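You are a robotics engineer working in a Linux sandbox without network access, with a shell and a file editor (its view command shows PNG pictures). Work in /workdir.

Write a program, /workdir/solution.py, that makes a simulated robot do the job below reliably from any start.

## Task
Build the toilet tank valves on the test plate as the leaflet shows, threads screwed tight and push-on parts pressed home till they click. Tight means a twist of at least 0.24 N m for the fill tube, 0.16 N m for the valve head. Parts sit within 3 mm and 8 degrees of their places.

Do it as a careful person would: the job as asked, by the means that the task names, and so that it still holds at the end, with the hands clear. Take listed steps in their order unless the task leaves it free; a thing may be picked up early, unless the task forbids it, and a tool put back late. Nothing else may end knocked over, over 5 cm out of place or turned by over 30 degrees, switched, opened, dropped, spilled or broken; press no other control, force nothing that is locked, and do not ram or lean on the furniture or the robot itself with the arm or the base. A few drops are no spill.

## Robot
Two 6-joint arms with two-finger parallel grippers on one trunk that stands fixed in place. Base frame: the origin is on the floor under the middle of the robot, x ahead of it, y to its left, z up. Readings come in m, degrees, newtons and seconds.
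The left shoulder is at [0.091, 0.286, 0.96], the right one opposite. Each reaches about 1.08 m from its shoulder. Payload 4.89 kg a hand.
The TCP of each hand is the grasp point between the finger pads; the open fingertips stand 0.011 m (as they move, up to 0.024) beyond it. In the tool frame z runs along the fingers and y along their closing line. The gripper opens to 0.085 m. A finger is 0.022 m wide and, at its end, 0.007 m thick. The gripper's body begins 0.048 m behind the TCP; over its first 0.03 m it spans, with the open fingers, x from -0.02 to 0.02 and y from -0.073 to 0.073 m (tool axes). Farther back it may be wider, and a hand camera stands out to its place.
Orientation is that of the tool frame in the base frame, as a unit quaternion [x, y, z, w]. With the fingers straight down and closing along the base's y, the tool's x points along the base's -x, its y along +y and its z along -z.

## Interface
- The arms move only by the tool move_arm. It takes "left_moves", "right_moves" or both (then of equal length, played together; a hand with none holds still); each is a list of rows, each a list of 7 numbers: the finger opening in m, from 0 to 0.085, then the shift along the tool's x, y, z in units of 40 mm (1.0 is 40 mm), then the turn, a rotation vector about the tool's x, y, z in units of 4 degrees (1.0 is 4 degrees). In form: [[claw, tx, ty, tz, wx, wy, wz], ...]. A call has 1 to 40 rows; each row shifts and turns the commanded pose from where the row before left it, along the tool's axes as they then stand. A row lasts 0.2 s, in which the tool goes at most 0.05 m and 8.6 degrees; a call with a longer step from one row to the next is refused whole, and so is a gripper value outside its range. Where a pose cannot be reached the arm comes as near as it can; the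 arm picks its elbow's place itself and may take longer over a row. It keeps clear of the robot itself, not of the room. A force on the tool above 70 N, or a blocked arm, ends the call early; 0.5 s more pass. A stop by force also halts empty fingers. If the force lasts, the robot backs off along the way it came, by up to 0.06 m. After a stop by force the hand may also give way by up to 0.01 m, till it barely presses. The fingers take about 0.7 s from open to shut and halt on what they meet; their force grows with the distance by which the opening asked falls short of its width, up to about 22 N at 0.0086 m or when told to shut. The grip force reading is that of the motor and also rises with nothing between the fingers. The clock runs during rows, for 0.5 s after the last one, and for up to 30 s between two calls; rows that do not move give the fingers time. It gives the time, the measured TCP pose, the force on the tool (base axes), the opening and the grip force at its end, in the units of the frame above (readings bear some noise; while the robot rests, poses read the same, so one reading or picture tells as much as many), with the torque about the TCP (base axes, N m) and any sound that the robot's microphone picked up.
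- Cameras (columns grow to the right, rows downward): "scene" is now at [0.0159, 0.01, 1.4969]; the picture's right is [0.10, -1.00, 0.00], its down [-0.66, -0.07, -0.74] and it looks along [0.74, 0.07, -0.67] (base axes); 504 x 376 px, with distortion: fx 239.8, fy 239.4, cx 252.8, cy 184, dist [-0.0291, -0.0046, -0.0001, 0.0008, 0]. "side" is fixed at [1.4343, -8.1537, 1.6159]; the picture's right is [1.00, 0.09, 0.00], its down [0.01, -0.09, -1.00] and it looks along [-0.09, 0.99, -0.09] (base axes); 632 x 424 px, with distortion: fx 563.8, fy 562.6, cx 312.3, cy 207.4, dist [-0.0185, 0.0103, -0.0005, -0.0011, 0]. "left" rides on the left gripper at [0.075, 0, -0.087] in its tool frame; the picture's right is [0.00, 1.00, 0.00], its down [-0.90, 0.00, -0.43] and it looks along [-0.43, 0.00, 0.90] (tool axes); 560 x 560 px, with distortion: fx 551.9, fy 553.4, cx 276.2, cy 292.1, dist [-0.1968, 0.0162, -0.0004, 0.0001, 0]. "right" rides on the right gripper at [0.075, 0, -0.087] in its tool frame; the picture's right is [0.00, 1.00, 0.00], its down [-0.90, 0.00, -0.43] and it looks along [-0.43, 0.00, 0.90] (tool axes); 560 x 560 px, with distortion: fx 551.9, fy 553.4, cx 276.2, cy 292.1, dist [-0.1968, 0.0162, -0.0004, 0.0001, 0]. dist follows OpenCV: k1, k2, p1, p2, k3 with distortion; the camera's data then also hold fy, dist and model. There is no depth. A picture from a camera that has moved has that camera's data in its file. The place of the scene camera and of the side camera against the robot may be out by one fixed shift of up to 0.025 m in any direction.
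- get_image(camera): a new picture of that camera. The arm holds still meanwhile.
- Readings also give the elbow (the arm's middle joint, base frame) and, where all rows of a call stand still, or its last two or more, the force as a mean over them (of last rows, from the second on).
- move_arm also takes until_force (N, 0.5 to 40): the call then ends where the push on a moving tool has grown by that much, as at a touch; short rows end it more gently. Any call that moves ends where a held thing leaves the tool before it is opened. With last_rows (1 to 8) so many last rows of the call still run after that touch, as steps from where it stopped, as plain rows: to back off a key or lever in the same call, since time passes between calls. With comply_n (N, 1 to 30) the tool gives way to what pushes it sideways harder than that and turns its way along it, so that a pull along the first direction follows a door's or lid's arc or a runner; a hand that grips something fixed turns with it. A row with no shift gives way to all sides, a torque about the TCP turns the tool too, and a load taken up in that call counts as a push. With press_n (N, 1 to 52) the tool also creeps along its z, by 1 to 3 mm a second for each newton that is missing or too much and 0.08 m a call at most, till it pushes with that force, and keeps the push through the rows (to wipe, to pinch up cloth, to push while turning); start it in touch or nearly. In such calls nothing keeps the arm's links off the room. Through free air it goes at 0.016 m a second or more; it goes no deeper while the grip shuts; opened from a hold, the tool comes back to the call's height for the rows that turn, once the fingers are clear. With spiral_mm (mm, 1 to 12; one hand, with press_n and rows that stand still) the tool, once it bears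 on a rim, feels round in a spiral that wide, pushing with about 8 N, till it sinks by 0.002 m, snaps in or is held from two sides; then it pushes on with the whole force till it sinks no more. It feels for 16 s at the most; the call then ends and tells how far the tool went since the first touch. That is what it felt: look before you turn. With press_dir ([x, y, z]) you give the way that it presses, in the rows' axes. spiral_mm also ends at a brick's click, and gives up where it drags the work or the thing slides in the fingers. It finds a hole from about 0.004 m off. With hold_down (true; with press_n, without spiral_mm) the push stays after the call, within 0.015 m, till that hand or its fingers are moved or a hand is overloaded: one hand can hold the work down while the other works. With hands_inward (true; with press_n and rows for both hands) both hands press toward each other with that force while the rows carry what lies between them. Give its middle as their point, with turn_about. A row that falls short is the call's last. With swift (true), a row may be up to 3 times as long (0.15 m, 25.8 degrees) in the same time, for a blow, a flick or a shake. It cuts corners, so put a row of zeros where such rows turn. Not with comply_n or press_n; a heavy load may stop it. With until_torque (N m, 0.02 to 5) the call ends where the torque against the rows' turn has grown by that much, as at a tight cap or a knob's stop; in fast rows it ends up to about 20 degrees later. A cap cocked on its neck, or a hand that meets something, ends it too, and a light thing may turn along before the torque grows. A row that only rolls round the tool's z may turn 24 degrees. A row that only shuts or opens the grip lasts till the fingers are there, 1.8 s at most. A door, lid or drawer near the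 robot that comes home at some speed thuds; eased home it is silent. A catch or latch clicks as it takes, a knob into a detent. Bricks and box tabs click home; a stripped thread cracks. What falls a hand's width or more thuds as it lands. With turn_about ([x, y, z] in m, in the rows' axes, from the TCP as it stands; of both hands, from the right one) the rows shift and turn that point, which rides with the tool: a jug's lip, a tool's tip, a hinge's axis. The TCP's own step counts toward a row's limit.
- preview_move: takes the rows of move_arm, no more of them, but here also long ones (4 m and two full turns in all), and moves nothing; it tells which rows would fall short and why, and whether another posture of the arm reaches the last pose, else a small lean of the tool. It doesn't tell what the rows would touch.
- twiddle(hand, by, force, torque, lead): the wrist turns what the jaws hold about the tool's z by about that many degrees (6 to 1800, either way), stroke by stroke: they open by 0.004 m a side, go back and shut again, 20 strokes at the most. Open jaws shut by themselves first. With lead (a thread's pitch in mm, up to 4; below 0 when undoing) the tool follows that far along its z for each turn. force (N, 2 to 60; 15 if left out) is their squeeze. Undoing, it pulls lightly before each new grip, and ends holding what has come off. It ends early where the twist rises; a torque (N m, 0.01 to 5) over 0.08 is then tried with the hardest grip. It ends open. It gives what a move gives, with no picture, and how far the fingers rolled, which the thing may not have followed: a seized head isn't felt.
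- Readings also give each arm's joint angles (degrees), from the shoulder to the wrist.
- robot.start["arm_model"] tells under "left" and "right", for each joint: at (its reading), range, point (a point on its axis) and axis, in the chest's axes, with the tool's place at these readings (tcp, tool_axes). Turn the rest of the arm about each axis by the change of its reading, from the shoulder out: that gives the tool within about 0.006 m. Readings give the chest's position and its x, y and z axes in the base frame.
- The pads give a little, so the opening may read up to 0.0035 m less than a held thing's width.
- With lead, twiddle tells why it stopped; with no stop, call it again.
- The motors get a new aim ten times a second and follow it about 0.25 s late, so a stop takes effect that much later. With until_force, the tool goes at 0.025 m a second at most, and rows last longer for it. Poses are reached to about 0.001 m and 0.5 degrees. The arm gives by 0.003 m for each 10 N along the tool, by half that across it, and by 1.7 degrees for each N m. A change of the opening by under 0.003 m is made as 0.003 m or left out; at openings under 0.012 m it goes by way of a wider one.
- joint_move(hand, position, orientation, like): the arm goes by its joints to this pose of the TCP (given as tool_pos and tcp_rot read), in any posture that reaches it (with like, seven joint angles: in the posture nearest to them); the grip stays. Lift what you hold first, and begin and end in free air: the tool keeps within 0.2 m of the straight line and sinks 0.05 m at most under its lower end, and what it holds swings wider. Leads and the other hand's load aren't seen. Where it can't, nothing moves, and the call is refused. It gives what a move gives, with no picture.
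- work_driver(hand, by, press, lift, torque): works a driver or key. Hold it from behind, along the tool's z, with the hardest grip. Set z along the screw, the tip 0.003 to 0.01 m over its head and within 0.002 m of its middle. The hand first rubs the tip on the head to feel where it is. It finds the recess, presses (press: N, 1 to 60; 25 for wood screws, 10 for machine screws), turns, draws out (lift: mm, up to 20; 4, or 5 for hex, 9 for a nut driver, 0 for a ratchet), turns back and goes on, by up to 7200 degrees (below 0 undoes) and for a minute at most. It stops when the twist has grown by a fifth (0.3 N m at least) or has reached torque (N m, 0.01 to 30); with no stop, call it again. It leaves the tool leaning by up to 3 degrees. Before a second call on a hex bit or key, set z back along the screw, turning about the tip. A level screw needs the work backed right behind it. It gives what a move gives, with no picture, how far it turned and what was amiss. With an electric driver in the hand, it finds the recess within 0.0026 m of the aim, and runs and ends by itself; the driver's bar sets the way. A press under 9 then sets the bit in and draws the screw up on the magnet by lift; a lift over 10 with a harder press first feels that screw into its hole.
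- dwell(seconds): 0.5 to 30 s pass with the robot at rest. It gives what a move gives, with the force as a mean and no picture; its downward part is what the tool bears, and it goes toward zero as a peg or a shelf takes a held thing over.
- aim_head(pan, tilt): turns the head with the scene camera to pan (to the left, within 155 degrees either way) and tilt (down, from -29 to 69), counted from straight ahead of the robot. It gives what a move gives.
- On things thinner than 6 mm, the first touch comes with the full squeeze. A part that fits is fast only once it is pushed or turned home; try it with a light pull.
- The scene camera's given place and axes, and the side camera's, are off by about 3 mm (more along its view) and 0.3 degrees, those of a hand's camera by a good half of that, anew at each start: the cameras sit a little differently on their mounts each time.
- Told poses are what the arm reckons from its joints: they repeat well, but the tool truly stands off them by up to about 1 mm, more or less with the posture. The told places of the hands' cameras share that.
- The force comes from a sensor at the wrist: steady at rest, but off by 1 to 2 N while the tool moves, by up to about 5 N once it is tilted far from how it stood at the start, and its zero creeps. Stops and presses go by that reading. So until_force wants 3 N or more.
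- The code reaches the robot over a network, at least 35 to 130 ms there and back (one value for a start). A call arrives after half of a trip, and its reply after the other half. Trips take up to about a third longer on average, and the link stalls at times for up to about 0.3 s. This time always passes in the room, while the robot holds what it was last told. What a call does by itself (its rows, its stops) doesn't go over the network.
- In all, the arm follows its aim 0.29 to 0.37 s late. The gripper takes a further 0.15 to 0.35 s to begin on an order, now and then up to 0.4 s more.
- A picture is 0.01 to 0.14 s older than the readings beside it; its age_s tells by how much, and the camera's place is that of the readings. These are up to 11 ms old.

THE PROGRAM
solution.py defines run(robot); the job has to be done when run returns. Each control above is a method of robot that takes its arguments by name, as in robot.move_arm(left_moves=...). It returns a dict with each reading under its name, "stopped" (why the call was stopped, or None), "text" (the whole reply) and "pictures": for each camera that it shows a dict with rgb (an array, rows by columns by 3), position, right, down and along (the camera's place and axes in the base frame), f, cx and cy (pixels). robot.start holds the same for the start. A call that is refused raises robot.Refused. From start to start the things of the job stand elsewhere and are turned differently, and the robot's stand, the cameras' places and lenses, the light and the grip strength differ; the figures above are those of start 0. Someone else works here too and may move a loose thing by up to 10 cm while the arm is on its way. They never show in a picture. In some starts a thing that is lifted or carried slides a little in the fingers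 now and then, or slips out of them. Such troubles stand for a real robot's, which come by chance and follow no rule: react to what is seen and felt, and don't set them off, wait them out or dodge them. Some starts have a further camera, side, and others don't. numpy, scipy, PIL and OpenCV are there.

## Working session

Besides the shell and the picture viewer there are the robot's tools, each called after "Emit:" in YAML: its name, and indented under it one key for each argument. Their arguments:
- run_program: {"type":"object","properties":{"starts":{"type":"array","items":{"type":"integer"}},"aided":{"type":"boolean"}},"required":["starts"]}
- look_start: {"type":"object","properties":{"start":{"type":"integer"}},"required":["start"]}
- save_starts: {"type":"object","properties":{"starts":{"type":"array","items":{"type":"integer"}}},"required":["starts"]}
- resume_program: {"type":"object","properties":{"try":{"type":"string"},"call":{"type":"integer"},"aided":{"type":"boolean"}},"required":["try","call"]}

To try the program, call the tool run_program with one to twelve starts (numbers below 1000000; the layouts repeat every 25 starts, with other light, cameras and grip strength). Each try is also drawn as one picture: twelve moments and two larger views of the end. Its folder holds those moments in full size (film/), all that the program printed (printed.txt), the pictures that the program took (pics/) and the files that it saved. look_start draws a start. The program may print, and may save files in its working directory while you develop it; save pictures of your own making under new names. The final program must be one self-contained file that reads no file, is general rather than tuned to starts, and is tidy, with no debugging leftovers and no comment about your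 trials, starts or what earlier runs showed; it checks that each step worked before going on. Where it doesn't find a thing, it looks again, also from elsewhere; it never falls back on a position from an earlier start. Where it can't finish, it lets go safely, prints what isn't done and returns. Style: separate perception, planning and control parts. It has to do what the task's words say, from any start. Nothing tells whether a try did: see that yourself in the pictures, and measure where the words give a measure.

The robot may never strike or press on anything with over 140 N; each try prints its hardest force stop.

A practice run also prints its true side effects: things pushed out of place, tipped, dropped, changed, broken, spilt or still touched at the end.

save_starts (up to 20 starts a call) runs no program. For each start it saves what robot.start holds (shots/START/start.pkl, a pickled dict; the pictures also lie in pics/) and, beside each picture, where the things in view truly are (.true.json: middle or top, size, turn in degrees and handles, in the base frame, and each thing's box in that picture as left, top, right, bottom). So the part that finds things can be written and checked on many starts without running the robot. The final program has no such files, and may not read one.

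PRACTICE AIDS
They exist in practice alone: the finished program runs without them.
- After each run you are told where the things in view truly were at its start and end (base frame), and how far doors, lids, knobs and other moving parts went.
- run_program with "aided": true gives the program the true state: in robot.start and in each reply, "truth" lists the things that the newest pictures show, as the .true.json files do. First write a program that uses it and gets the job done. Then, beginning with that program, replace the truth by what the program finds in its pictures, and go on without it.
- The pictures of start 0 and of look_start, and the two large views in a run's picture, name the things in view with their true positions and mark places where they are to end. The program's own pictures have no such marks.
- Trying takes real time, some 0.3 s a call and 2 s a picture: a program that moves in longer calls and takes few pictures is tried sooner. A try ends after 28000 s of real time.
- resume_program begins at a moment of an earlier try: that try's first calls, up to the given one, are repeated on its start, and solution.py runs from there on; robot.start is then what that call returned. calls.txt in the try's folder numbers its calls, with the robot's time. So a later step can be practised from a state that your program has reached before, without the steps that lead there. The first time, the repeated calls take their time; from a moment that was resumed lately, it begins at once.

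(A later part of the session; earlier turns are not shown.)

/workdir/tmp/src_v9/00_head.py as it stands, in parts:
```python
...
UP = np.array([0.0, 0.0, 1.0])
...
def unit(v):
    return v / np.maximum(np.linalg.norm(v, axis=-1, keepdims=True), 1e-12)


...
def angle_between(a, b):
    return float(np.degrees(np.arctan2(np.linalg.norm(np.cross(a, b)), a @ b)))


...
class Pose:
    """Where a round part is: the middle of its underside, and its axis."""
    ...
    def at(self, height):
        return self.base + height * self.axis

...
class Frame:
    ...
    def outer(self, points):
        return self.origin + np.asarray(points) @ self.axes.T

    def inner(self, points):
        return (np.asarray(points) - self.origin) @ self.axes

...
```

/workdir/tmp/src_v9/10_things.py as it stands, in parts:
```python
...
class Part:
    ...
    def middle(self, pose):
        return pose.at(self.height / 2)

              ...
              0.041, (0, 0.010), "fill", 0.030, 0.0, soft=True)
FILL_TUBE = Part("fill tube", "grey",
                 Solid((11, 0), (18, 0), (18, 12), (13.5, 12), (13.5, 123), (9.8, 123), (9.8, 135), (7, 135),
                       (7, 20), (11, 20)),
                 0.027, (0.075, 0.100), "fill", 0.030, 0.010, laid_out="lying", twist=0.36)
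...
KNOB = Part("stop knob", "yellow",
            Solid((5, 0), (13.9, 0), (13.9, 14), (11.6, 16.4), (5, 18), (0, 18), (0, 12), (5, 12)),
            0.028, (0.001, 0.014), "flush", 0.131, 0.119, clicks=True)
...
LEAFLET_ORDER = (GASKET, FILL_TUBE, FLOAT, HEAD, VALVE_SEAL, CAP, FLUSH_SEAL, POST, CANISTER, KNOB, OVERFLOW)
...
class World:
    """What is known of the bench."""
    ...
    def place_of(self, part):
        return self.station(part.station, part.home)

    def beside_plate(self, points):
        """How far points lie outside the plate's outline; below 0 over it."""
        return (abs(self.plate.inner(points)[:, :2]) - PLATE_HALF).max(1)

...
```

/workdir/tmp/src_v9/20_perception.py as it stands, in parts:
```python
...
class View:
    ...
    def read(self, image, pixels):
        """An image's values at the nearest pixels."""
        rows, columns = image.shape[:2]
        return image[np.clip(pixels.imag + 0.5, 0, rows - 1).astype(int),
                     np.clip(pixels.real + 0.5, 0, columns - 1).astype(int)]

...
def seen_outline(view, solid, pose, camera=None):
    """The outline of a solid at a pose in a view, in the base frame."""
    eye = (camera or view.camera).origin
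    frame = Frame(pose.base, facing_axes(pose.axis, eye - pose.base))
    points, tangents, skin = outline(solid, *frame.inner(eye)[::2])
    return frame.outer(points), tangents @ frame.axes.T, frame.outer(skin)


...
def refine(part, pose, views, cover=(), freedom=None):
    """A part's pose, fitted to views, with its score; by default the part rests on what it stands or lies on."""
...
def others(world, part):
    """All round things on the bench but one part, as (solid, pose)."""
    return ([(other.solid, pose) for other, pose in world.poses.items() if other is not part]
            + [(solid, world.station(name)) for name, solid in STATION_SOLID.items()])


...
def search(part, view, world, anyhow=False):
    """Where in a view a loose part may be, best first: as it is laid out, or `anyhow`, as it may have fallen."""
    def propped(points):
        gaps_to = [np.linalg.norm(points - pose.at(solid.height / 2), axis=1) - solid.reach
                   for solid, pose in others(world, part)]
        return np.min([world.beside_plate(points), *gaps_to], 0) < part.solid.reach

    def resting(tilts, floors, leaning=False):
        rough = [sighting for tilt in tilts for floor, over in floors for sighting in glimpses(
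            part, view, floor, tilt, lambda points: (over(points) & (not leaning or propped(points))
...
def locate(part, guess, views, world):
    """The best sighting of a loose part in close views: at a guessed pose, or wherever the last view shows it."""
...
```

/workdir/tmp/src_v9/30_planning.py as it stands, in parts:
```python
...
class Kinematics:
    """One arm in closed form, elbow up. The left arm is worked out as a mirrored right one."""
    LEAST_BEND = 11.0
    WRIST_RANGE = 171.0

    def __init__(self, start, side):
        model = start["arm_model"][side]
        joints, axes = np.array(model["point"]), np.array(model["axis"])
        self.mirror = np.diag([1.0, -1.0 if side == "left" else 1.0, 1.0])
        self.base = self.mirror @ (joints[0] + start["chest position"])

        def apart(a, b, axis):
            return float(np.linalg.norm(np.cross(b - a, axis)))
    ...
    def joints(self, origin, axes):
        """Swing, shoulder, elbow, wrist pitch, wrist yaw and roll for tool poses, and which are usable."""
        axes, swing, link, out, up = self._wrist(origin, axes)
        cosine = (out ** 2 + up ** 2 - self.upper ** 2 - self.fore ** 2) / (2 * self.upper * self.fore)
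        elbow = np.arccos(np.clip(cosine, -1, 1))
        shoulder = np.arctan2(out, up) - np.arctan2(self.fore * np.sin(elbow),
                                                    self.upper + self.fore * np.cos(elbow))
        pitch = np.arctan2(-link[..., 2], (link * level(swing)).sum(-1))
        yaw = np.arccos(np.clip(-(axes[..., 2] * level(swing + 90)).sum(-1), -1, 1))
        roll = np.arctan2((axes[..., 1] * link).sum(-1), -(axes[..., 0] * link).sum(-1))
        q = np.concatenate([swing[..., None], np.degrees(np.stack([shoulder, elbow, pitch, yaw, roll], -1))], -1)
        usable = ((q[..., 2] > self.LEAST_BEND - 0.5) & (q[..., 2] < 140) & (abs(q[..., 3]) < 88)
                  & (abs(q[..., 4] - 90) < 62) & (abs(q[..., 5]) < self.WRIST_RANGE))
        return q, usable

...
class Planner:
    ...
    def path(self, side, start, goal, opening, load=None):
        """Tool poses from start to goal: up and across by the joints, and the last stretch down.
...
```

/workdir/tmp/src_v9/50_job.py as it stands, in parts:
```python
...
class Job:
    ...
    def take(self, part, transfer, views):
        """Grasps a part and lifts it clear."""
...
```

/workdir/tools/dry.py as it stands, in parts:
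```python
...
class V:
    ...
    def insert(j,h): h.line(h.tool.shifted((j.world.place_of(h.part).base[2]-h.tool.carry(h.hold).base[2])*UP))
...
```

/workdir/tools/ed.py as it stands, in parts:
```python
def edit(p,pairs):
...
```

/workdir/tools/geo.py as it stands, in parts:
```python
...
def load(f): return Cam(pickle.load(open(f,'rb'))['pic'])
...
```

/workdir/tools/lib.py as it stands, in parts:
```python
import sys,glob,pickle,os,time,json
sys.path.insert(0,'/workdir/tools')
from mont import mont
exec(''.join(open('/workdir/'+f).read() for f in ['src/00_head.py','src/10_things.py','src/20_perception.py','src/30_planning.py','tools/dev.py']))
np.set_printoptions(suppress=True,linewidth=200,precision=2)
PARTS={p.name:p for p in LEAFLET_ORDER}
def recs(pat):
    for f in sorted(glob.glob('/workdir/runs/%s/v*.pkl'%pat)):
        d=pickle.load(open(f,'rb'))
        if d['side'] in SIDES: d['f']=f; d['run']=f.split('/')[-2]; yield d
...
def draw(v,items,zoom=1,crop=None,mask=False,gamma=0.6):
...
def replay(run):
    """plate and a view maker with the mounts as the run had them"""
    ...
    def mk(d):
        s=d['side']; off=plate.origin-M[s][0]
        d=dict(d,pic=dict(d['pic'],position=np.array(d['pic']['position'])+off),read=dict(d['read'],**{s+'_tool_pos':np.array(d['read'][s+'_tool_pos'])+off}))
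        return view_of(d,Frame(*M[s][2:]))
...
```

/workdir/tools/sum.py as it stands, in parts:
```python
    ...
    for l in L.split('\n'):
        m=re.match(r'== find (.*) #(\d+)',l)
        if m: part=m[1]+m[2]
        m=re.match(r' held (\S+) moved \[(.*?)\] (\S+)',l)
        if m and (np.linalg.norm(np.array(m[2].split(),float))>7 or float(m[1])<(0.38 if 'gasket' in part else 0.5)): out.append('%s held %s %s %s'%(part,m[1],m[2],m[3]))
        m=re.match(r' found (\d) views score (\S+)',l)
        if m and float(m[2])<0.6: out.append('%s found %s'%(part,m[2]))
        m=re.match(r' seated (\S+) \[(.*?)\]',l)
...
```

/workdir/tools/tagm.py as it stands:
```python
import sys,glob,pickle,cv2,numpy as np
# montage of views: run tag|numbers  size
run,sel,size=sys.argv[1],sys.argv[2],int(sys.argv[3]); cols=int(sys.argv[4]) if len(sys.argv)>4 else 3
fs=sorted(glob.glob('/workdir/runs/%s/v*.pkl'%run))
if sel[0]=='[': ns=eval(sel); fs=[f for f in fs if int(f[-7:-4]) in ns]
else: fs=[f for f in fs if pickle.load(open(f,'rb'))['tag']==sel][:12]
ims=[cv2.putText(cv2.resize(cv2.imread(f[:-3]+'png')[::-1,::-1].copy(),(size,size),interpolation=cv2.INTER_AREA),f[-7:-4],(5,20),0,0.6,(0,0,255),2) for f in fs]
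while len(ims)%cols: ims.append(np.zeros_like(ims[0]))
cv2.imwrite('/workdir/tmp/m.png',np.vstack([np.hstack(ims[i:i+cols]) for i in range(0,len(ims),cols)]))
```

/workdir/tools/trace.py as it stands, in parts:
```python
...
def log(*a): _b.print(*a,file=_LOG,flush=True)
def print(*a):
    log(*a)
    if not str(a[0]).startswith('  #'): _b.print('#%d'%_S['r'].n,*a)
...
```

```bash
cd /workdir && python tools/sum.py '037*'; sed -n '/#283 /,/#345 /p' runs/037_start220/log.txt | cut -c1-200 | head -60; echo ----; grep -B12 -A6 "PUSH" runs/037_start214/log.txt | cut -c1-200; tail -22 runs/037_start218/log.txt | grep -v "^  #" | cut -c1-150
```

```text
037_start214 ['PUSH from top stop knob']
037_start216 ['valve seal143 heard: thud']
037_start218 ['float cup104 heard: thud']
037_start220 ['stop knob272 heard: thud', 'stop knob285 held 0.42  0.5  0.  -9.2 9.2', 'overflow tube398 seated 0.12 0.4 0.2 6.2']
037_start223 ['float cup88 held 0.75 6.5 0.3 5.5 0.1', "spirals [('float cup', 2)]"]
  #283 819s r 22  [0.8593, -0.167, 0.9331] F [1.4, 0.8, -0.4] Tz -0.02 w 0.0 32.9 row 19 (right hand): the held thing left the tool ['heard: thud']
stop knob: it left the fingers
== find stop knob #285
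 seated 0.00 [0. 0. 0.] 
 locate 0.49 1 (array([  73.8, -173.5,  -26. ]), array([  0.,   0., 100.])) 
 locate 0.44 2 (array([  70. , -177.9,  -26. ]), array([ -0.,   0., 100.])) 
 locate 0.39 3 (array([  70.1, -177.9,  -26. ]), array([ -0.,  -0., 100.])) 
 locate 0.38 1 (array([  66.9, -174.2,   -8. ]), array([   0.,   -0., -100.])) 
 locate 0.51 2 (array([  73.6, -173.3,  -26. ]), array([ -0.,   0., 100.])) 
 locate 0.40 3 (array([  73.5, -173.3,  -26. ]), array([ -0.,   0., 100.])) 
 seated 0.00 [0. 0. 0.] 
 seated 0.00 [0. 0. 0.] 
 locate 0.48 1 (array([  73.8, -174. ,  -26. ]), array([ -0.,  -0., 100.])) 
 locate 0.71 2 (array([  71.6, -173.9,  -19.4]), array([ -6. , -22.1,  97.3])) 
 found 2 views score 0.71 [  71.6 -173.9  -19.4] [ -6.  -22.1  97.3] 
 take right tilt 0 h 2 x 0 d 0 open 44 spot None cost 0.6
  #311 901s r 4 {'until_force': 8} [0.8897, -0.2998, 0.8062] F [0.7, -1.2, 1.4] Tz 0.06 w 0.0445 0.1  
  #314 905s r 8 {'until_force': 6} [0.8907, -0.3001, 0.7702] F [1.2, -0.1, 1.0] Tz 0.07 w 0.0445 0.0  
  #316 908s r 7 {'until_force': 12} [0.89, -0.3005, 0.8002] F [1.2, 0.0, -0.7] Tz 0.04 w 0.0289 45.0  
 held 0.42 moved [ 0.5  0.  -9.2] 9.2 
  #319 918s r 2 {'until_force': 8} [0.8231, -0.1356, 0.9278] F [1.0, 1.4, 0.9] Tz 0.02 w 0.0275 45.3 row 2 (right hand): FORCE 
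stop knob: the right hand met something: stopped in row 2 (right hand): the force on the tool changed by as much as was asked; the commanded pose now lies on the row's line, as far along as the tool g
  #321 927s r 32  [0.6341, -0.3407, 0.8033] F [1.5, -0.9, -1.6] Tz 0.14 w 0.0275 45.1  ['right hand out of reach, approached as far as the arm can: row 31 (row 31: joint 4 at its end (1 is at the shou
  #322 928s r 1 {'until_force': 8} [0.6348, -0.3399, 0.7983] F [1.8, -1.3, -2.0] Tz 0.2 w 0.0275 45.1  ['right hand out of reach, approached as far as the arm can: row 1 (row 1: joint 4 at its end (1 
  #323 928s r 2  [0.6368, -0.34, 0.7907] F [2.2, -0.6, -2.8] Tz 0.1 w 0.0275 45.0  ['right hand out of reach, approached as far as the arm can: row 1 (row 1: joint 4 at its end (1 is at the shoulder);
 held 0.50 moved [ 0.  0. -0.] 0.0 
  #325 930s r 15 {'until_force': 4} [0.6384, -0.3401, 0.7824] F [1.3, -1.9, -2.0] Tz 0.29 w 0.0275 44.4  ['right hand out of reach, approached as far as the arm can: row 3 (row 3: joint 4 at its end (
== find stop knob #327
 locate 0.91 1 (array([-160.2, -245.2,   -8. ]), array([   0.,    0., -100.])) 
 locate 0.80 2 (array([-160.2, -244.8,   -8. ]), array([   0.,   -0., -100.])) 
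 found 2 views score 0.81 [-160.2 -244.8   -8. ] [   0.   -0. -100.] 
 take right tilt 122 h 12 x -6 d 0 open 44 spot (array([-180. , -289. ,  -12.1]), array([  0., 100.,   0.])) cost 3.1
  #333 954s r 4 {'until_force': 8} [0.676, -0.3681, 0.797] F [1.1, 3.4, 1.2] Tz 0.41 w 0.0439 0.0  
  #336 958s r 8 {'until_force': 6} [0.6768, -0.3684, 0.7624] F [1.8, 4.2, 1.7] Tz 0.51 w 0.0439 0.0  
  #338 962s r 7 {'until_force': 12} [0.6774, -0.3679, 0.7931] F [1.1, 3.4, 0.8] Tz 0.38 w 0.0279 44.6  
 held 0.87 moved [ 0.1 -0.1  0. ] 0.1 
  #341 969s r 1 {'until_force': 8} [0.6407, -0.4157, 0.7949] F [1.0, 0.1, 0.7] Tz 0.1 w 0.0279 44.5  
 held 0.97 moved [1.2 0.  0.9] 0.0 
  #343 972s r 12 {'until_force': 4} [0.6396, -0.4146, 0.7712] F [2.1, -0.6, 1.9] Tz 0.18 w 0.0279 44.8 row 9 (right hand): FORCE 
== find stop knob #345
 locate 0.71 1 (array([-180.9, -291.8,  -12.1]), array([ -0.1, 100. ,   2.3])) 
 locate 0.77 2 (array([-180.7, -291.6,  -12.9]), array([-0. , 99.8,  6.1])) 
 found 2 views score 0.76 [-180.7 -291.6  -12.9] [-0.  99.8  6.1] 
 take right tilt -42 h 5 x -6 d 0 open 44 spot None cost 1.5
  #351 998s r 4 {'until_force': 8} [0.6399, -0.3868, 0.8073] F [1.3, 3.2, -0.1] Tz -0.2 w 0.0445 0.1  
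  #354 1002s r 9 {'until_force': 6} [0.6392, -0.3866, 0.7654] F [1.0, 3.3, -0.3] Tz -0.17 w 0.0445 0.0  
  #356 1006s r 7 {'until_force': 12} [0.6392, -0.3869, 0.7953] F [1.5, 2.8, -0.7] Tz -0.23 w 0.0279 44.7  
 held 0.82 moved [-0.4  0.  -0.2] 0.0 
  #359 1013s r 2 {'until_force': 8} [0.825, -0.1448, 0.9326] F [1.7, 1.5, 0.6] Tz 0.25 w 0.0279 44.7  
 held 0.86 moved [-0.7  0.  -0.6] 0.1 
  #362 1017s r 14 {'until_force': 4} [0.8252, -0.1443, 0.9124] F [1.8, 1.2, 2.7] Tz 0.18 w 0.0279 44.5 row 12 (right hand): FORCE 
 inserted [0.1 0.1 1.6]
  #363 1019s r 5 {'press_n': 15} [0.8253, -0.1445, 0.9119] F [1.6, 2.9, 15.7] Tz 0.22 w 0.0279 44.7  
  #364 1021s r 5 {'press_n': 21} [0.8253, -0.1444, 0.9108] F [-1.9, 4.5, 21.7] Tz 0.16 w 0.0279 44.8  ['heard: snap']
 seated 0.82 [ 0.2 -0.3  0.4] 
== find overflow tube #368
 locate 0.99 1 (array([ 50.3, 249.8, -18. ]), array([  0.,   0., 100.])) 
 found 1 views score 0.99 [ 50.3 249.8 -18. ] [  0.   0. 100.] 
 take right tilt 20 h 105 x 0 d 12 open 43 spot None cost 0.4
  #374 1039s r 10 {'until_force': 6} [0.867, 0.1265, 0.8625] F [1.1, -0.6, -0.4] Tz 0.06 w 0.0435 0.0  
----
  #249 764s r 7 {'until_force': 6} [0.8437, -0.3018, 0.7658] F [0.2, -1.1, 0.1] Tz 0.01 w 0.0443 0.2  
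  #251 767s r 7 {'until_force': 12} [0.8436, -0.3019, 0.7952] F [0.3, -0.4, -0.5] Tz -0.02 w 0.0281 22.7  
 held 1.00 moved [0.1 0.1 0.2] 0.0 
  #254 773s r 2 {'until_force': 8} [0.8206, -0.0861, 0.9321] F [0.4, -0.4, -0.2] Tz 0.02 w 0.0281 23.0  
 held 0.96 moved [0.3 0.  0.3] 0.0 
  #257 776s r 14 {'until_force': 4} [0.8209, -0.0848, 0.9207] F [0.0, -0.5, 1.3] Tz 0.0 w 0.0281 22.6 row 8 (right hand): FORCE 
SPIRAL stop knob [ 0.2  0.7 10. ]
  #258 779s r 5 {'press_n': 8, 'spiral_mm': 5} [0.8206, -0.085, 0.9121] F [-0.2, -0.5, 0.8] Tz 0.01 w 0.0281 22.4 row 5 (right hand): it sank and bears again, or is held from two sides ['the right too
  #259 781s r 7 {'until_force': 4} [0.8205, -0.0851, 0.9121] F [0.0, -0.4, 1.0] Tz 0.01 w 0.0281 22.4 row 3 (right hand): FORCE 
 inserted [-0.1  0.5  1.4]
  #260 782s r 5 {'press_n': 15} [0.8207, -0.085, 0.9117] F [-2.4, -1.4, 14.2] Tz 0.01 w 0.0281 22.6  
  #261 784s r 5 {'press_n': 21} [0.8216, -0.0849, 0.906] F [-2.1, -1.9, 15.8] Tz 0.0 w 0.0275 22.8  
PUSH from top stop knob
  #265 792s r 14 {'until_force': 4} [0.8207, -0.0853, 0.9292] F [0.1, -0.8, 1.1] Tz 0.01 w 0.0 13.2 row 12 (right hand): FORCE 
  #266 794s r 5 {'press_n': 22} [0.821, -0.0853, 0.9281] F [-2.8, -1.9, 21.7] Tz 0.01 w 0.0 13.3  ['heard: snap']
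 seated 0.86 [ 0.  -0.  -0.2] 
== find overflow tube #269
 locate 0.96 1 (array([ 49.7, 250. , -18. ]), array([  0.,   0., 100.])) 
 found 1 views score 0.96 [ 49.7 250.  -18. ] [  0.   0. 100.] 
 held 0.86 moved [-0.5  0.1 -0.3] 0.0 
 held 0.89 moved [-0.6  0.1 -0.4] 0.1 
 inserted [ 0.3 -0.2  0.9]
 seated 0.82 [ 0. -0. -0.] 
== find overflow tube #326
 locate 0.92 1 (array([ 48.9, 249.9, -18. ]), array([ -0.,  -0., 100.])) 
 found 1 views score 0.92 [ 48.9 249.9 -18. ] [ -0.  -0. 100.] 
 take right tilt 20 h 105 x 0 d 12 open 43 spot None cost 0.3
 held 0.93 moved [ 0.3  0.  -0. ] 0.2 
 held 0.70 moved [-0.1  0.  -0.1] 0.0 
 inserted [-0.3 -0.5  1.3]
 seated 0.86 [-0.4  0.   0. ] 
END 989s
```

```bash
cd /workdir && grep -h "out of reach" runs/037_start220/log.txt | cut -c1-520 | head -3; grep -c "out of reach" runs/03*/log.txt | grep -v ":0" | tr '\n' ' '; python - <<'EOF'
import pickle,numpy as np
st=pickle.load(open('/workdir/shots/100/start.pkl','rb'))
print(st['arm_model']['right']['range'])
for n in (312,317,324,328):
    try:
        d=pickle.load(open('/workdir/runs/037_start220/v%03d.pkl'%n,'rb')); print(n,d['read']['right_joint angles'],d['read']['right_tool_pos'],d['read']['right_tcp_rot'])
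    except Exception as e: print(e)
EOF
python tools/tagm.py 037_start220 "[286,288,290,292,304,306,307,308,309,310,312,317,324,328]" 330 4
```

```text
  #321 927s r 32  [0.6341, -0.3407, 0.8033] F [1.5, -0.9, -1.6] Tz 0.14 w 0.0275 45.1  ['right hand out of reach, approached as far as the arm can: row 31 (row 31: joint 4 at its end (1 is at the shoulder); short by 0.019 m and 0.0 degrees)']
  #322 928s r 1 {'until_force': 8} [0.6348, -0.3399, 0.7983] F [1.8, -1.3, -2.0] Tz 0.2 w 0.0275 45.1  ['right hand out of reach, approached as far as the arm can: row 1 (row 1: joint 4 at its end (1 is at the shoulder); short by 0.017 m and 1.0 degrees)']
  #323 928s r 2  [0.6368, -0.34, 0.7907] F [2.2, -0.6, -2.8] Tz 0.1 w 0.0275 45.0  ['right hand out of reach, approached as far as the arm can: row 1 (row 1: joint 4 at its end (1 is at the shoulder); short by 0.01 m and 1.0 degrees)']
runs/037_start220/log.txt:4 [[-170.0, 170.0], [-95.0, 112.0], [0.0, 0.0], [2.0, 164.0], [-66.0, 273.0], [-170.0, 170.0], [-175.0, 175.0]]
312 [-4.7, 55.4, 0.0, 59.3, 117.5, 77.2, -82.3] [0.8897, -0.2998, 0.8062] [-0.625, 0.772, 0.064, 0.094]
317 [-4.9, 56.1, 0.0, 58.9, 117.1, 76.8, -83.0] [0.89, -0.3005, 0.8002] [-0.627, 0.77, 0.07, 0.092]
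324 [-9.2, 68.2, 0.0, 125.4, 272.8, 81.2, -1.6] [0.6368, -0.34, 0.7907] [0.003, 0.769, -0.001, 0.639]
[Errno 2] No such file or directory: '/workdir/runs/037_start220/v328.pkl'
```

View /workdir/tmp/m.png

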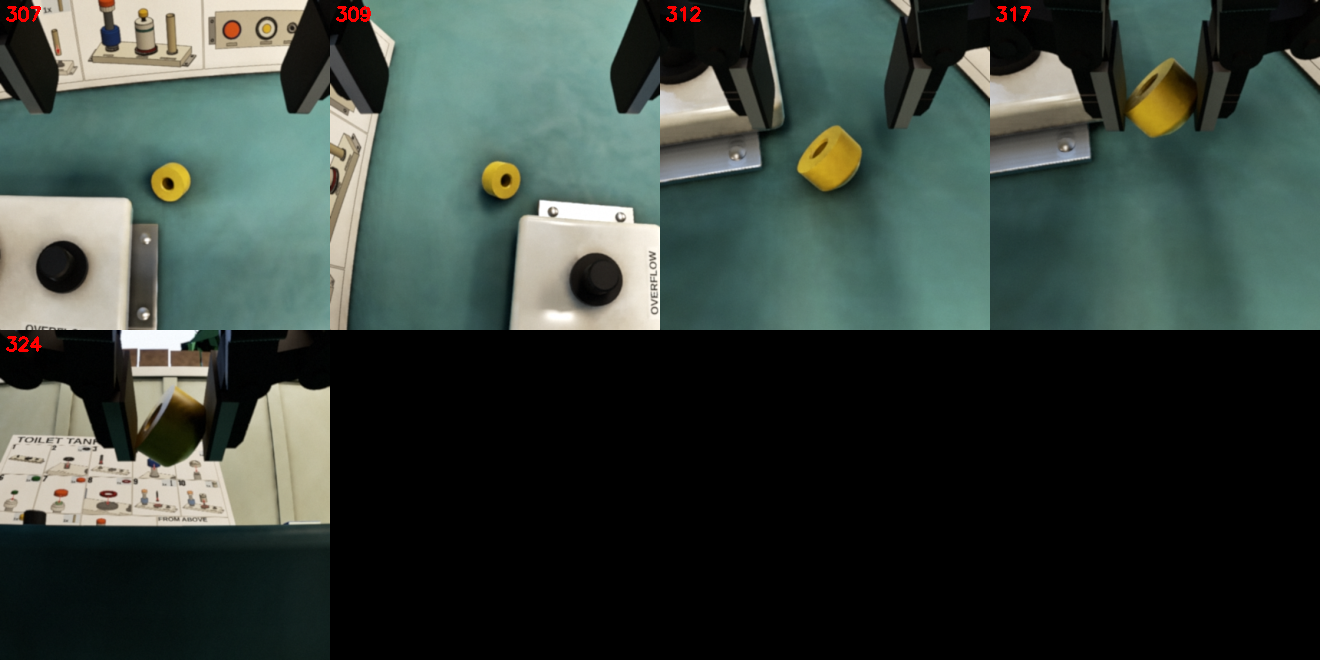

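```bash
cd /workdir && python - <<'EOF'
import sys; sys.path.insert(0,'/workdir/tools')
from ed import edit
edit('src/20_perception.py',[
('''    def propped(points):
        gaps_to = [np.linalg.norm(points - pose.at(solid.height / 2), axis=1) - solid.reach
                   for solid, pose in others(world, part)]
        return np.min([world.beside_plate(points), *gaps_to], 0) < part.solid.reach
''','''    def propped(points):
        """Where it may come to rest aslant: against something, or anywhere if it is a small knob or cap."""
        gaps_to = [np.linalg.norm(points - pose.at(solid.height / 2), axis=1) - solid.reach
                   for solid, pose in others(world, part)]
        stubby = part.height < 0.03 and not part.soft
        return stubby | (np.min([world.beside_plate(points), *gaps_to], 0) < part.solid.reach)
''')])
edit('src/30_planning.py',[
('''                  & (abs(q[..., 4] - 90) < 62) & (abs(q[..., 5]) < self.WRIST_RANGE))
''','''                  & (q[..., 1:4].sum(-1) < self.PITCH_RANGE) & (abs(q[..., 4] - 90) < 62)
                  & (abs(q[..., 5]) < self.ROLL_RANGE))
'''),
('''    WRIST_RANGE = 171.0
''','''    PITCH_RANGE = 262.0     # of the wrist's pitch joint, which turns against the forearm
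    ROLL_RANGE = 171.0
''')])
EOF
grep -rn WRIST_RANGE src tools/*.py; cat > tools/t43.py <<'EOF'
from lib import *
run='037_start220'; plate,mk=replay(run); ds={int(d['f'][-7:-4]):d for d in recs(run)}
st=pickle.load(open('/workdir/shots/100/start.pkl','rb')); K=Kinematics(st,'right')
for n in (312,324):
    r=ds[n]['read']; print(K.joints(np.array(r['right_tool_pos']),Rotation.from_quat(r['right_tcp_rot']).as_matrix()),r['right_joint angles'])
w=World(plate); w.fitted=list(LEAFLET_ORDER[:9]); w.poses={p:w.place_of(p) for p in w.fitted}; w.fallen.add(KNOB)
ims=[]
for n in sorted(ds):
    if 283<n<313:
        v=mk(ds[n]); t=time.time(); r=search(KNOB,v,w,True)
        print(n,'%.1fs'%(time.time()-t),[('%.2f'%s.score,np.round(plate.inner(KNOB.middle(s.pose))*1e3),'%.0f'%angle_between(s.pose.axis,UP)) for s in r[:2]])
v=[mk(ds[n]) for n in (307,309)]
s=locate(KNOB,search(KNOB,v[0],w,True)[0].pose,v,w); print(s,angle_between(s.pose.axis,UP))
cv2.imwrite('/workdir/tmp/m.png',np.hstack([draw(x,[(KNOB.solid,s.pose)],2,(KNOB.middle(s.pose),80)) for x in v+[mk(ds[312])]]))
EOF
python tools/t43.py; cat tools/dry.py | head -60
```

```text
(array([ -4.68,  55.41,  59.35,  -2.78, 102.77, -82.36]), np.True_) [-4.7, 55.4, 0.0, 59.3, 117.5, 77.2, -82.3]
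(array([ -9.13,  68.18, 125.3 , -79.33,  98.67,  -1.49]), np.True_) [-9.2, 68.2, 0.0, 125.4, 272.8, 81.2, -1.6]
287 2.6s [('1.00', array([  68., -173.,   -5.]), '58'), ('0.83', array([  68., -175.,   -6.]), '58')]
289 1.7s [('1.00', array([  68., -174.,   -6.]), '56'), ('0.86', array([  70., -176.,   -8.]), '131')]
291 1.6s [('1.00', array([  70., -172.,   -7.]), '49'), ('1.00', array([  70., -172.,   -6.]), '56')]
293 1.5s [('0.95', array([  73., -178.,  -10.]), '80'), ('0.92', array([  71., -175.,  -10.]), '49')]
295 1.7s [('1.00', array([  68., -174.,   -6.]), '56'), ('0.85', array([  71., -176.,  -11.]), '20')]
297 1.6s [('0.95', array([  73., -178.,  -10.]), '79'), ('0.95', array([  71., -175.,  -10.]), '49')]
299 1.7s [('1.00', array([  70., -172.,   -6.]), '55'), ('0.89', array([  73., -174.,   -8.]), '42')]
301 2.4s [('0.35', array([285.,   5., -11.]), '126'), ('0.31', array([284.,   6., -14.]), '119')]
303 2.1s []
305 2.6s [('1.00', array([  69., -175.,   -7.]), '46'), ('0.96', array([  71., -177.,  -10.]), '53')]
307 1.6s [('1.00', array([  68., -174.,   -6.]), '56'), ('0.87', array([  71., -176.,   -9.]), '19')]
309 1.5s [('1.00', array([  70., -172.,   -7.]), '49'), ('0.87', array([  73., -174.,   -8.]), '42')]
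312 1.1s [('0.89', array([  73., -177.,  -12.]), '131'), ('0.85', array([  71., -176.,  -10.]), '53')]
Sighting(pose=Pose(base=array([ 0.9 , -0.3 ,  0.75]), axis=array([-0.6 ,  0.44,  0.66])), score=np.float64(0.8020792788527841)) 48.32298451065503
# kinematic dry run of the whole job with perception replaced by truth
import sys; sys.path.insert(0,'/workdir/tools')
import lib
from lib import *
G=lib.__dict__
exec(open('/workdir/src/40_control.py').read()+open('/workdir/src/50_job.py').read(),G)
Hand,Job=G['Hand'],G['Job']
import re as _re
LEAF={}
for f in sorted(glob.glob('/workdir/runs/0[12]*_start*/log.txt')):
    m=_re.search(r'chart leaflet \[(.*?)\]',open(f).read())
    if m: LEAF[int(f.split('start')[1].split('/')[0])%25]=np.array(m.group(1).split(),float)/1e3
class R:
    Refused=KeyError
    def __init__(s,st): s.start=st
class V:
    def __init__(s,tool):
        s.tool=tool; c,sn=np.cos(np.radians(CAMERA_PITCH)),np.sin(np.radians(CAMERA_PITCH))
        s.camera=Frame(tool.outer(CAMERA_AT),tool.axes@np.array([[0,1,0],[-c,0,-sn],[-sn,0,c]]).T)
ST=dict(rows=0,high=0,least=1.0,n=0,dist=0.0); PP={}
def follow(h,legs,wait=0,**o):
    if legs and h.part is not None and legs[0][1]==0.04:
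        load=part_spheres(h.part,h.hold); P=[h.tool]+[g for g,_ in legs]; fine=[]
        for a,b in zip(P,P[1:]):
            n=len(h._rows(a,b,0.04)); rv=Rotation.from_matrix(a.axes.T@b.axes).as_rotvec()
            fs=[Frame(a.origin+(b.origin-a.origin)*k/(3*n),a.axes@rotation(rv*k/(3*n))) for k in range(1,3*n+1)]
            fine+=fs; d=np.linalg.norm(b.origin-a.origin); ST['dist']+=d
            hs=np.array([f.outer(load[:,:3])[:,2].min()-0.74 for f in fs])
            ST['high']+=d*np.mean(hs>0.08); PP[h.part.name]=PP.get(h.part.name,0)+n*np.array([1,np.mean(hs>0.06),np.mean(hs>0.12),np.mean(hs>0.2)])
        if not o:
            r=h.planner.room(h.side,np.array([f.origin for f in fine]),np.array([f.axes for f in fine]),h.width,load=load)[1]
            ST['least']=min(ST['least'],r.min())
            if r.min()<0.006 and os.environ.get('V'):
                i=int(r.argmin()); f=fine[i]; named=obstacles(h.planner.world); fg,bd=hand_spheres(h.width); q=h.planner.arms[h.side].joints(f.origin,f.axes)[0]
                print(h.part.name,h.side,i,len(r),(r[:12]*1e3).round(),f.origin,{n:[round(float(g)*1e3) for g in (gaps(f.outer(load[:,:3]),load[:,3],t),gaps(f.outer(fg[:,:3]),fg[:,3],t),gaps(f.outer(bd[:,:3]),bd[:,3],t),gaps(*h.planner.arms[h.side].spheres(q),t))] for n,t in named.items() if gaps(f.outer(np.concatenate([load,fg,bd])[:,:3]),np.concatenate([load,fg,bd])[:,3],t)<0.008})
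        ST['n']+=not o
    if legs:
        t=legs[-1][0]; h.reading=dict(h.reading,**{h.side+'_tool_pos':t.origin-h.offset,h.side+'_tcp_rot':Rotation.from_matrix(t.axes).as_quat()})
    h.reading=dict(h.reading,**{h.side+'_width':h.part.width if h.part else max(h.opening,0)})
Hand.follow=follow
Hand.view=lambda h,p=None:V(h.tool)
Hand.grips=lambda h,p:True
def _press(h,*a,**k): h.clicked=True
Hand.press=_press
Hand.twiddle=lambda h,*a:True
def one(s):
    rng=np.random.default_rng(s)
    st=pickle.load(open(f'/workdir/shots/{s}/start.pkl','rb'))
    T={}
    for k in range(s%25,180,25):
        if os.path.exists(f'/workdir/shots/{k}'): T.update(start_truth(k))
    T.update(start_truth(s)); tw=true_world(T); cnt=[0]; msgs=[]
    def fp(v):
        cnt[0]+=1
        if cnt[0]<=2+s%3: return None,0
        return G['moved_plate'](tw.plate,rng.uniform(-1,1,4)*(0.012,0.005,0.02,0.08)),0.85
    G['find_plate']=fp
    G['calibrate']=lambda vs,p:(tw.plate,None,0.9)
    G['find_leaflet']=lambda vs,p:fixture(tw.plate.outer(LEAF.get(s%25,(0.24,-0.1,-0.026))),heading_of(tw.plate.axes[:,0]))
    def chart(vs,w):
```

View /workdir/tmp/m.png

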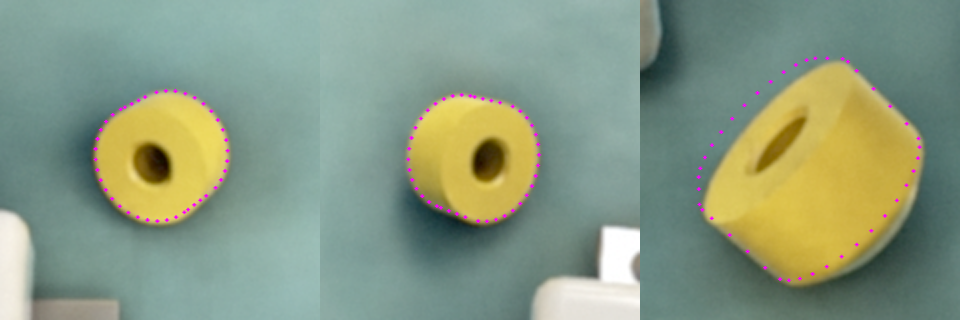

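```bash
cd /workdir && python - <<'EOF'
import sys; sys.path.insert(0,'/workdir/tools')
from ed import edit
edit('src/30_planning.py',[
('''                  & (q[..., 1:4].sum(-1) < self.PITCH_RANGE) & (abs(q[..., 4] - 90) < 62)
''','''                  & (q[..., 1] + q[..., 2] - q[..., 3] < self.PITCH_RANGE) & (abs(q[..., 4] - 90) < 62)
''')])
EOF
cat > tools/t44.py <<'EOF'
# flip test samples: poses as found in dev logs (last 'found' of a find), with their close views
from lib import *
import re
S=[]
for f in sorted(glob.glob('/workdir/runs/0[23]*/log.txt')):
    run=f.split('/')[-2]; L=open(f).read()
    if int(run[:3])<22 or 'calibrate' not in L: continue
    finds=list(re.finditer(r'== find (.*) #(\d+)\n((?:.*\n)*?) found (\d) views score (\S+) \[(.*?)\] \[(.*?)\](.*)\n take.*\n(?:  #.*\n)*(?: held (\S+))?',L))
    for m in finds:
        part=PARTS[m[1]]
        if part.reversible or '== find' in m[3]: continue
        ax=unit(np.array(m[7].split(),float)); 
        odd=(abs(ax[2]-1)>1e-3) and part is not FILL_TUBE
        if odd or hash((run,m[1]))%14==0:
            first=int(re.search(r'#(\d+)',L[m.end(5):])[1]) if re.search(r'#(\d+)',L[m.end(5):]) else None
            S.append((run,m[1],int(m[2]),first,int(m[4]),np.array(m[6].split(),float)/1e3,ax,m[9]))
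out=[]
for run,name,a,b,n,base,ax,held in S:
    part=PARTS[name]
    try: plate,mk=replay(run)
    except Exception as e: continue
    ds=[d for d in recs(run) if d['tag']=='close '+name and a<int(d['f'][-7:-4])<b][-n:]
    vs=[mk(d) for d in ds]
    if not vs: continue
    pose=Pose(plate.outer(base),ax); fl=Pose(pose.at(part.height),-ax)
    r=[]
    for p in (pose,fl):
        s=refine(part,p,vs); N=sum(len(seen_outline(v,part.solid,s.pose)[0]) for v in vs); r+=[s.score,N]
    out.append((run,name,a,angle_between(ax,UP),held,*r))
pickle.dump(out,open('/workdir/tmp/flip.pk','wb'))
for run,name,a,t,held,s0,n0,s1,n1 in out:
    k=[(s0-c)*n0>(s1-c)*n1 for c in (0.2,0.35,0.5)]
    if t>1 and name!='fill tube' or not all(k) or s1>s0-0.08: print(run,name,a,'tilt %.0f held'%t,held,'%.2f/%d vs %.2f/%d'%(s0,n0,s1,n1),''.join('+-'[not x] for x in k))
print(len(out))
EOF
OMP_NUM_THREADS=1 timeout 560 python tools/t44.py
```

```text
022_start27 stop knob 235 tilt 0 held 1.00 1.00/42 vs 0.79/69 --+
022_start31 stop knob 237 tilt 0 held 0.99 1.00/42 vs 0.80/69 --+
022_start33 stop knob 254 tilt 0 held 0.99 1.00/42 vs 0.80/69 --+
022_start35 shank gasket 67 tilt 48 held 0.82 0.85/176 vs 0.61/228 +++
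022_start36 guide post 206 tilt 93 held 0.48 0.80/270 vs 0.45/242 +++
022_start36 guide post 227 tilt 93 held 0.78 0.79/227 vs 0.46/248 +++
028_start43 stop knob 276 tilt 0 held 1.00 1.00/42 vs 0.80/69 --+
028_start44 stop knob 262 tilt 180 held 0.96 0.97/138 vs 0.47/84 +++
029_start53 stop knob 226 tilt 0 held 0.95 0.99/42 vs 0.80/69 --+
031_start79 shank gasket 50 tilt 21 held 0.82 0.78/194 vs 0.64/244 +++
032_start84 stop knob 251 tilt 0 held 1.00 1.00/42 vs 0.80/69 ---
033_start183 stop knob 378 tilt 89 held 0.92 0.66/157 vs 0.56/186 +++
033_start95 stop knob 254 tilt 0 held 1.00 0.94/42 vs 0.80/69 ---
033_start99 shank gasket 36 tilt 0 held 0.60 0.82/99 vs 0.80/122 ---
035_start207 stop knob 255 tilt 0 held 1.00 1.00/42 vs 0.79/69 --+
036_start257 flush canister 238 tilt 0 held 0.82 0.86/192 vs 0.79/192 +++
036_start257 stop knob 258 tilt 0 held 1.00 1.00/42 vs 0.80/69 --+
037_start218 stop knob 284 tilt 180 held 0.68 0.89/138 vs 0.44/84 +++
037_start218 stop knob 304 tilt 90 held 0.86 0.80/107 vs 0.49/111 +++
037_start219 stop knob 256 tilt 0 held 0.92 1.00/42 vs 0.80/69 --+
037_start220 stop knob 285 tilt 13 held 0.42 0.71/84 vs 0.40/140 +++
037_start220 stop knob 327 tilt 180 held 0.87 0.80/138 vs 0.47/84 +++
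037_start220 stop knob 345 tilt 87 held 0.82 0.77/111 vs 0.54/111 +++
037_start221 stop knob 253 tilt 0 held 1.00 1.00/42 vs 0.80/69 --+
71
```

```bash
cd /workdir; ls; ls src tools; wc -l src/*.py; ls runs | tail -20; df -h . | tail -1
```

```text
__pycache__
pics
runs
shots
solution.py
src
start0
tmp
tools
src:
00_head.py
10_things.py
20_perception.py
30_planning.py
40_control.py
50_job.py

tools:
aided1.py
aided2.py
b36.sh
base.py
build.sh
cal.py
col.py
collect.py
cramp.py
dev.py
dry.py
ed.py
ends.py
exp.py
false3.py
fin.py
fl.py
geo.py
lib.py
mont.py
pick.py
plantest.py
prof.py
scores.py
setsolid.py
slips.py
stage1.py
stage2.py
stage_drop.py
stage_flip.py
stats.py
sum.py
t1.py
t10.py
t11.py
t12.py
t2.py
t20.py
t21.py
t22.py
t23.py
t24.py
t25.py
t26.py
t27.py
t3.py
t30.py
t31.py
t32.py
t33.py
t34.py
t35.py
t36.py
t36s.py
t37.py
t38.py
t39.py
t4.py
t40.py
t41.py
t42.py
t43.py
t44.py
t5.py
t6.py
t7.py
t8.py
t9.py
tagm.py
trace.py
   122 src/00_head.py
   195 src/10_things.py
   684 src/20_perception.py
   568 src/30_planning.py
   113 src/40_control.py
   402 src/50_job.py
  2084 total
034_start211
035_start207
036_start186
036_start187
036_start188
036_start232
036_start257
036_start282
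037_start212
037_start213
037_start214
037_start215
037_start216
037_start217
037_start218
037_start219
037_start220
037_start221
037_start222
037_start223
/dev/vda        252G   13G   69G  16% /
```

```bash
cd /workdir; diff -r tmp/src_v9 src; cat tools/build.sh
```

```text
diff -r tmp/src_v9/20_perception.py src/20_perception.py
542a543
>         """Where it may come to rest aslant: against something, or anywhere if it is a small knob or cap."""
545c546,547
<         return np.min([world.beside_plate(points), *gaps_to], 0) < part.solid.reach
---
>         stubby = part.height < 0.03 and not part.soft
>         return stubby | (np.min([world.beside_plate(points), *gaps_to], 0) < part.solid.reach)
diff -r tmp/src_v9/30_planning.py src/30_planning.py
23c23,24
<     WRIST_RANGE = 171.0
---
>     PITCH_RANGE = 262.0     # of the wrist's pitch joint, which turns against the forearm
>     ROLL_RANGE = 171.0
67c68,69
<                   & (abs(q[..., 4] - 90) < 62) & (abs(q[..., 5]) < self.WRIST_RANGE))
---
>                   & (q[..., 1] + q[..., 2] - q[..., 3] < self.PITCH_RANGE) & (abs(q[..., 4] - 90) < 62)
>                   & (abs(q[..., 5]) < self.ROLL_RANGE))
#!/bin/bash
cd /workdir
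if [ "$1" = final ]; then cat src/*.py > solution.py; else cat src/*.py tools/dev.py tools/trace.py "$@" > solution.py; fi
python -m py_compile solution.py && wc -l solution.py
```

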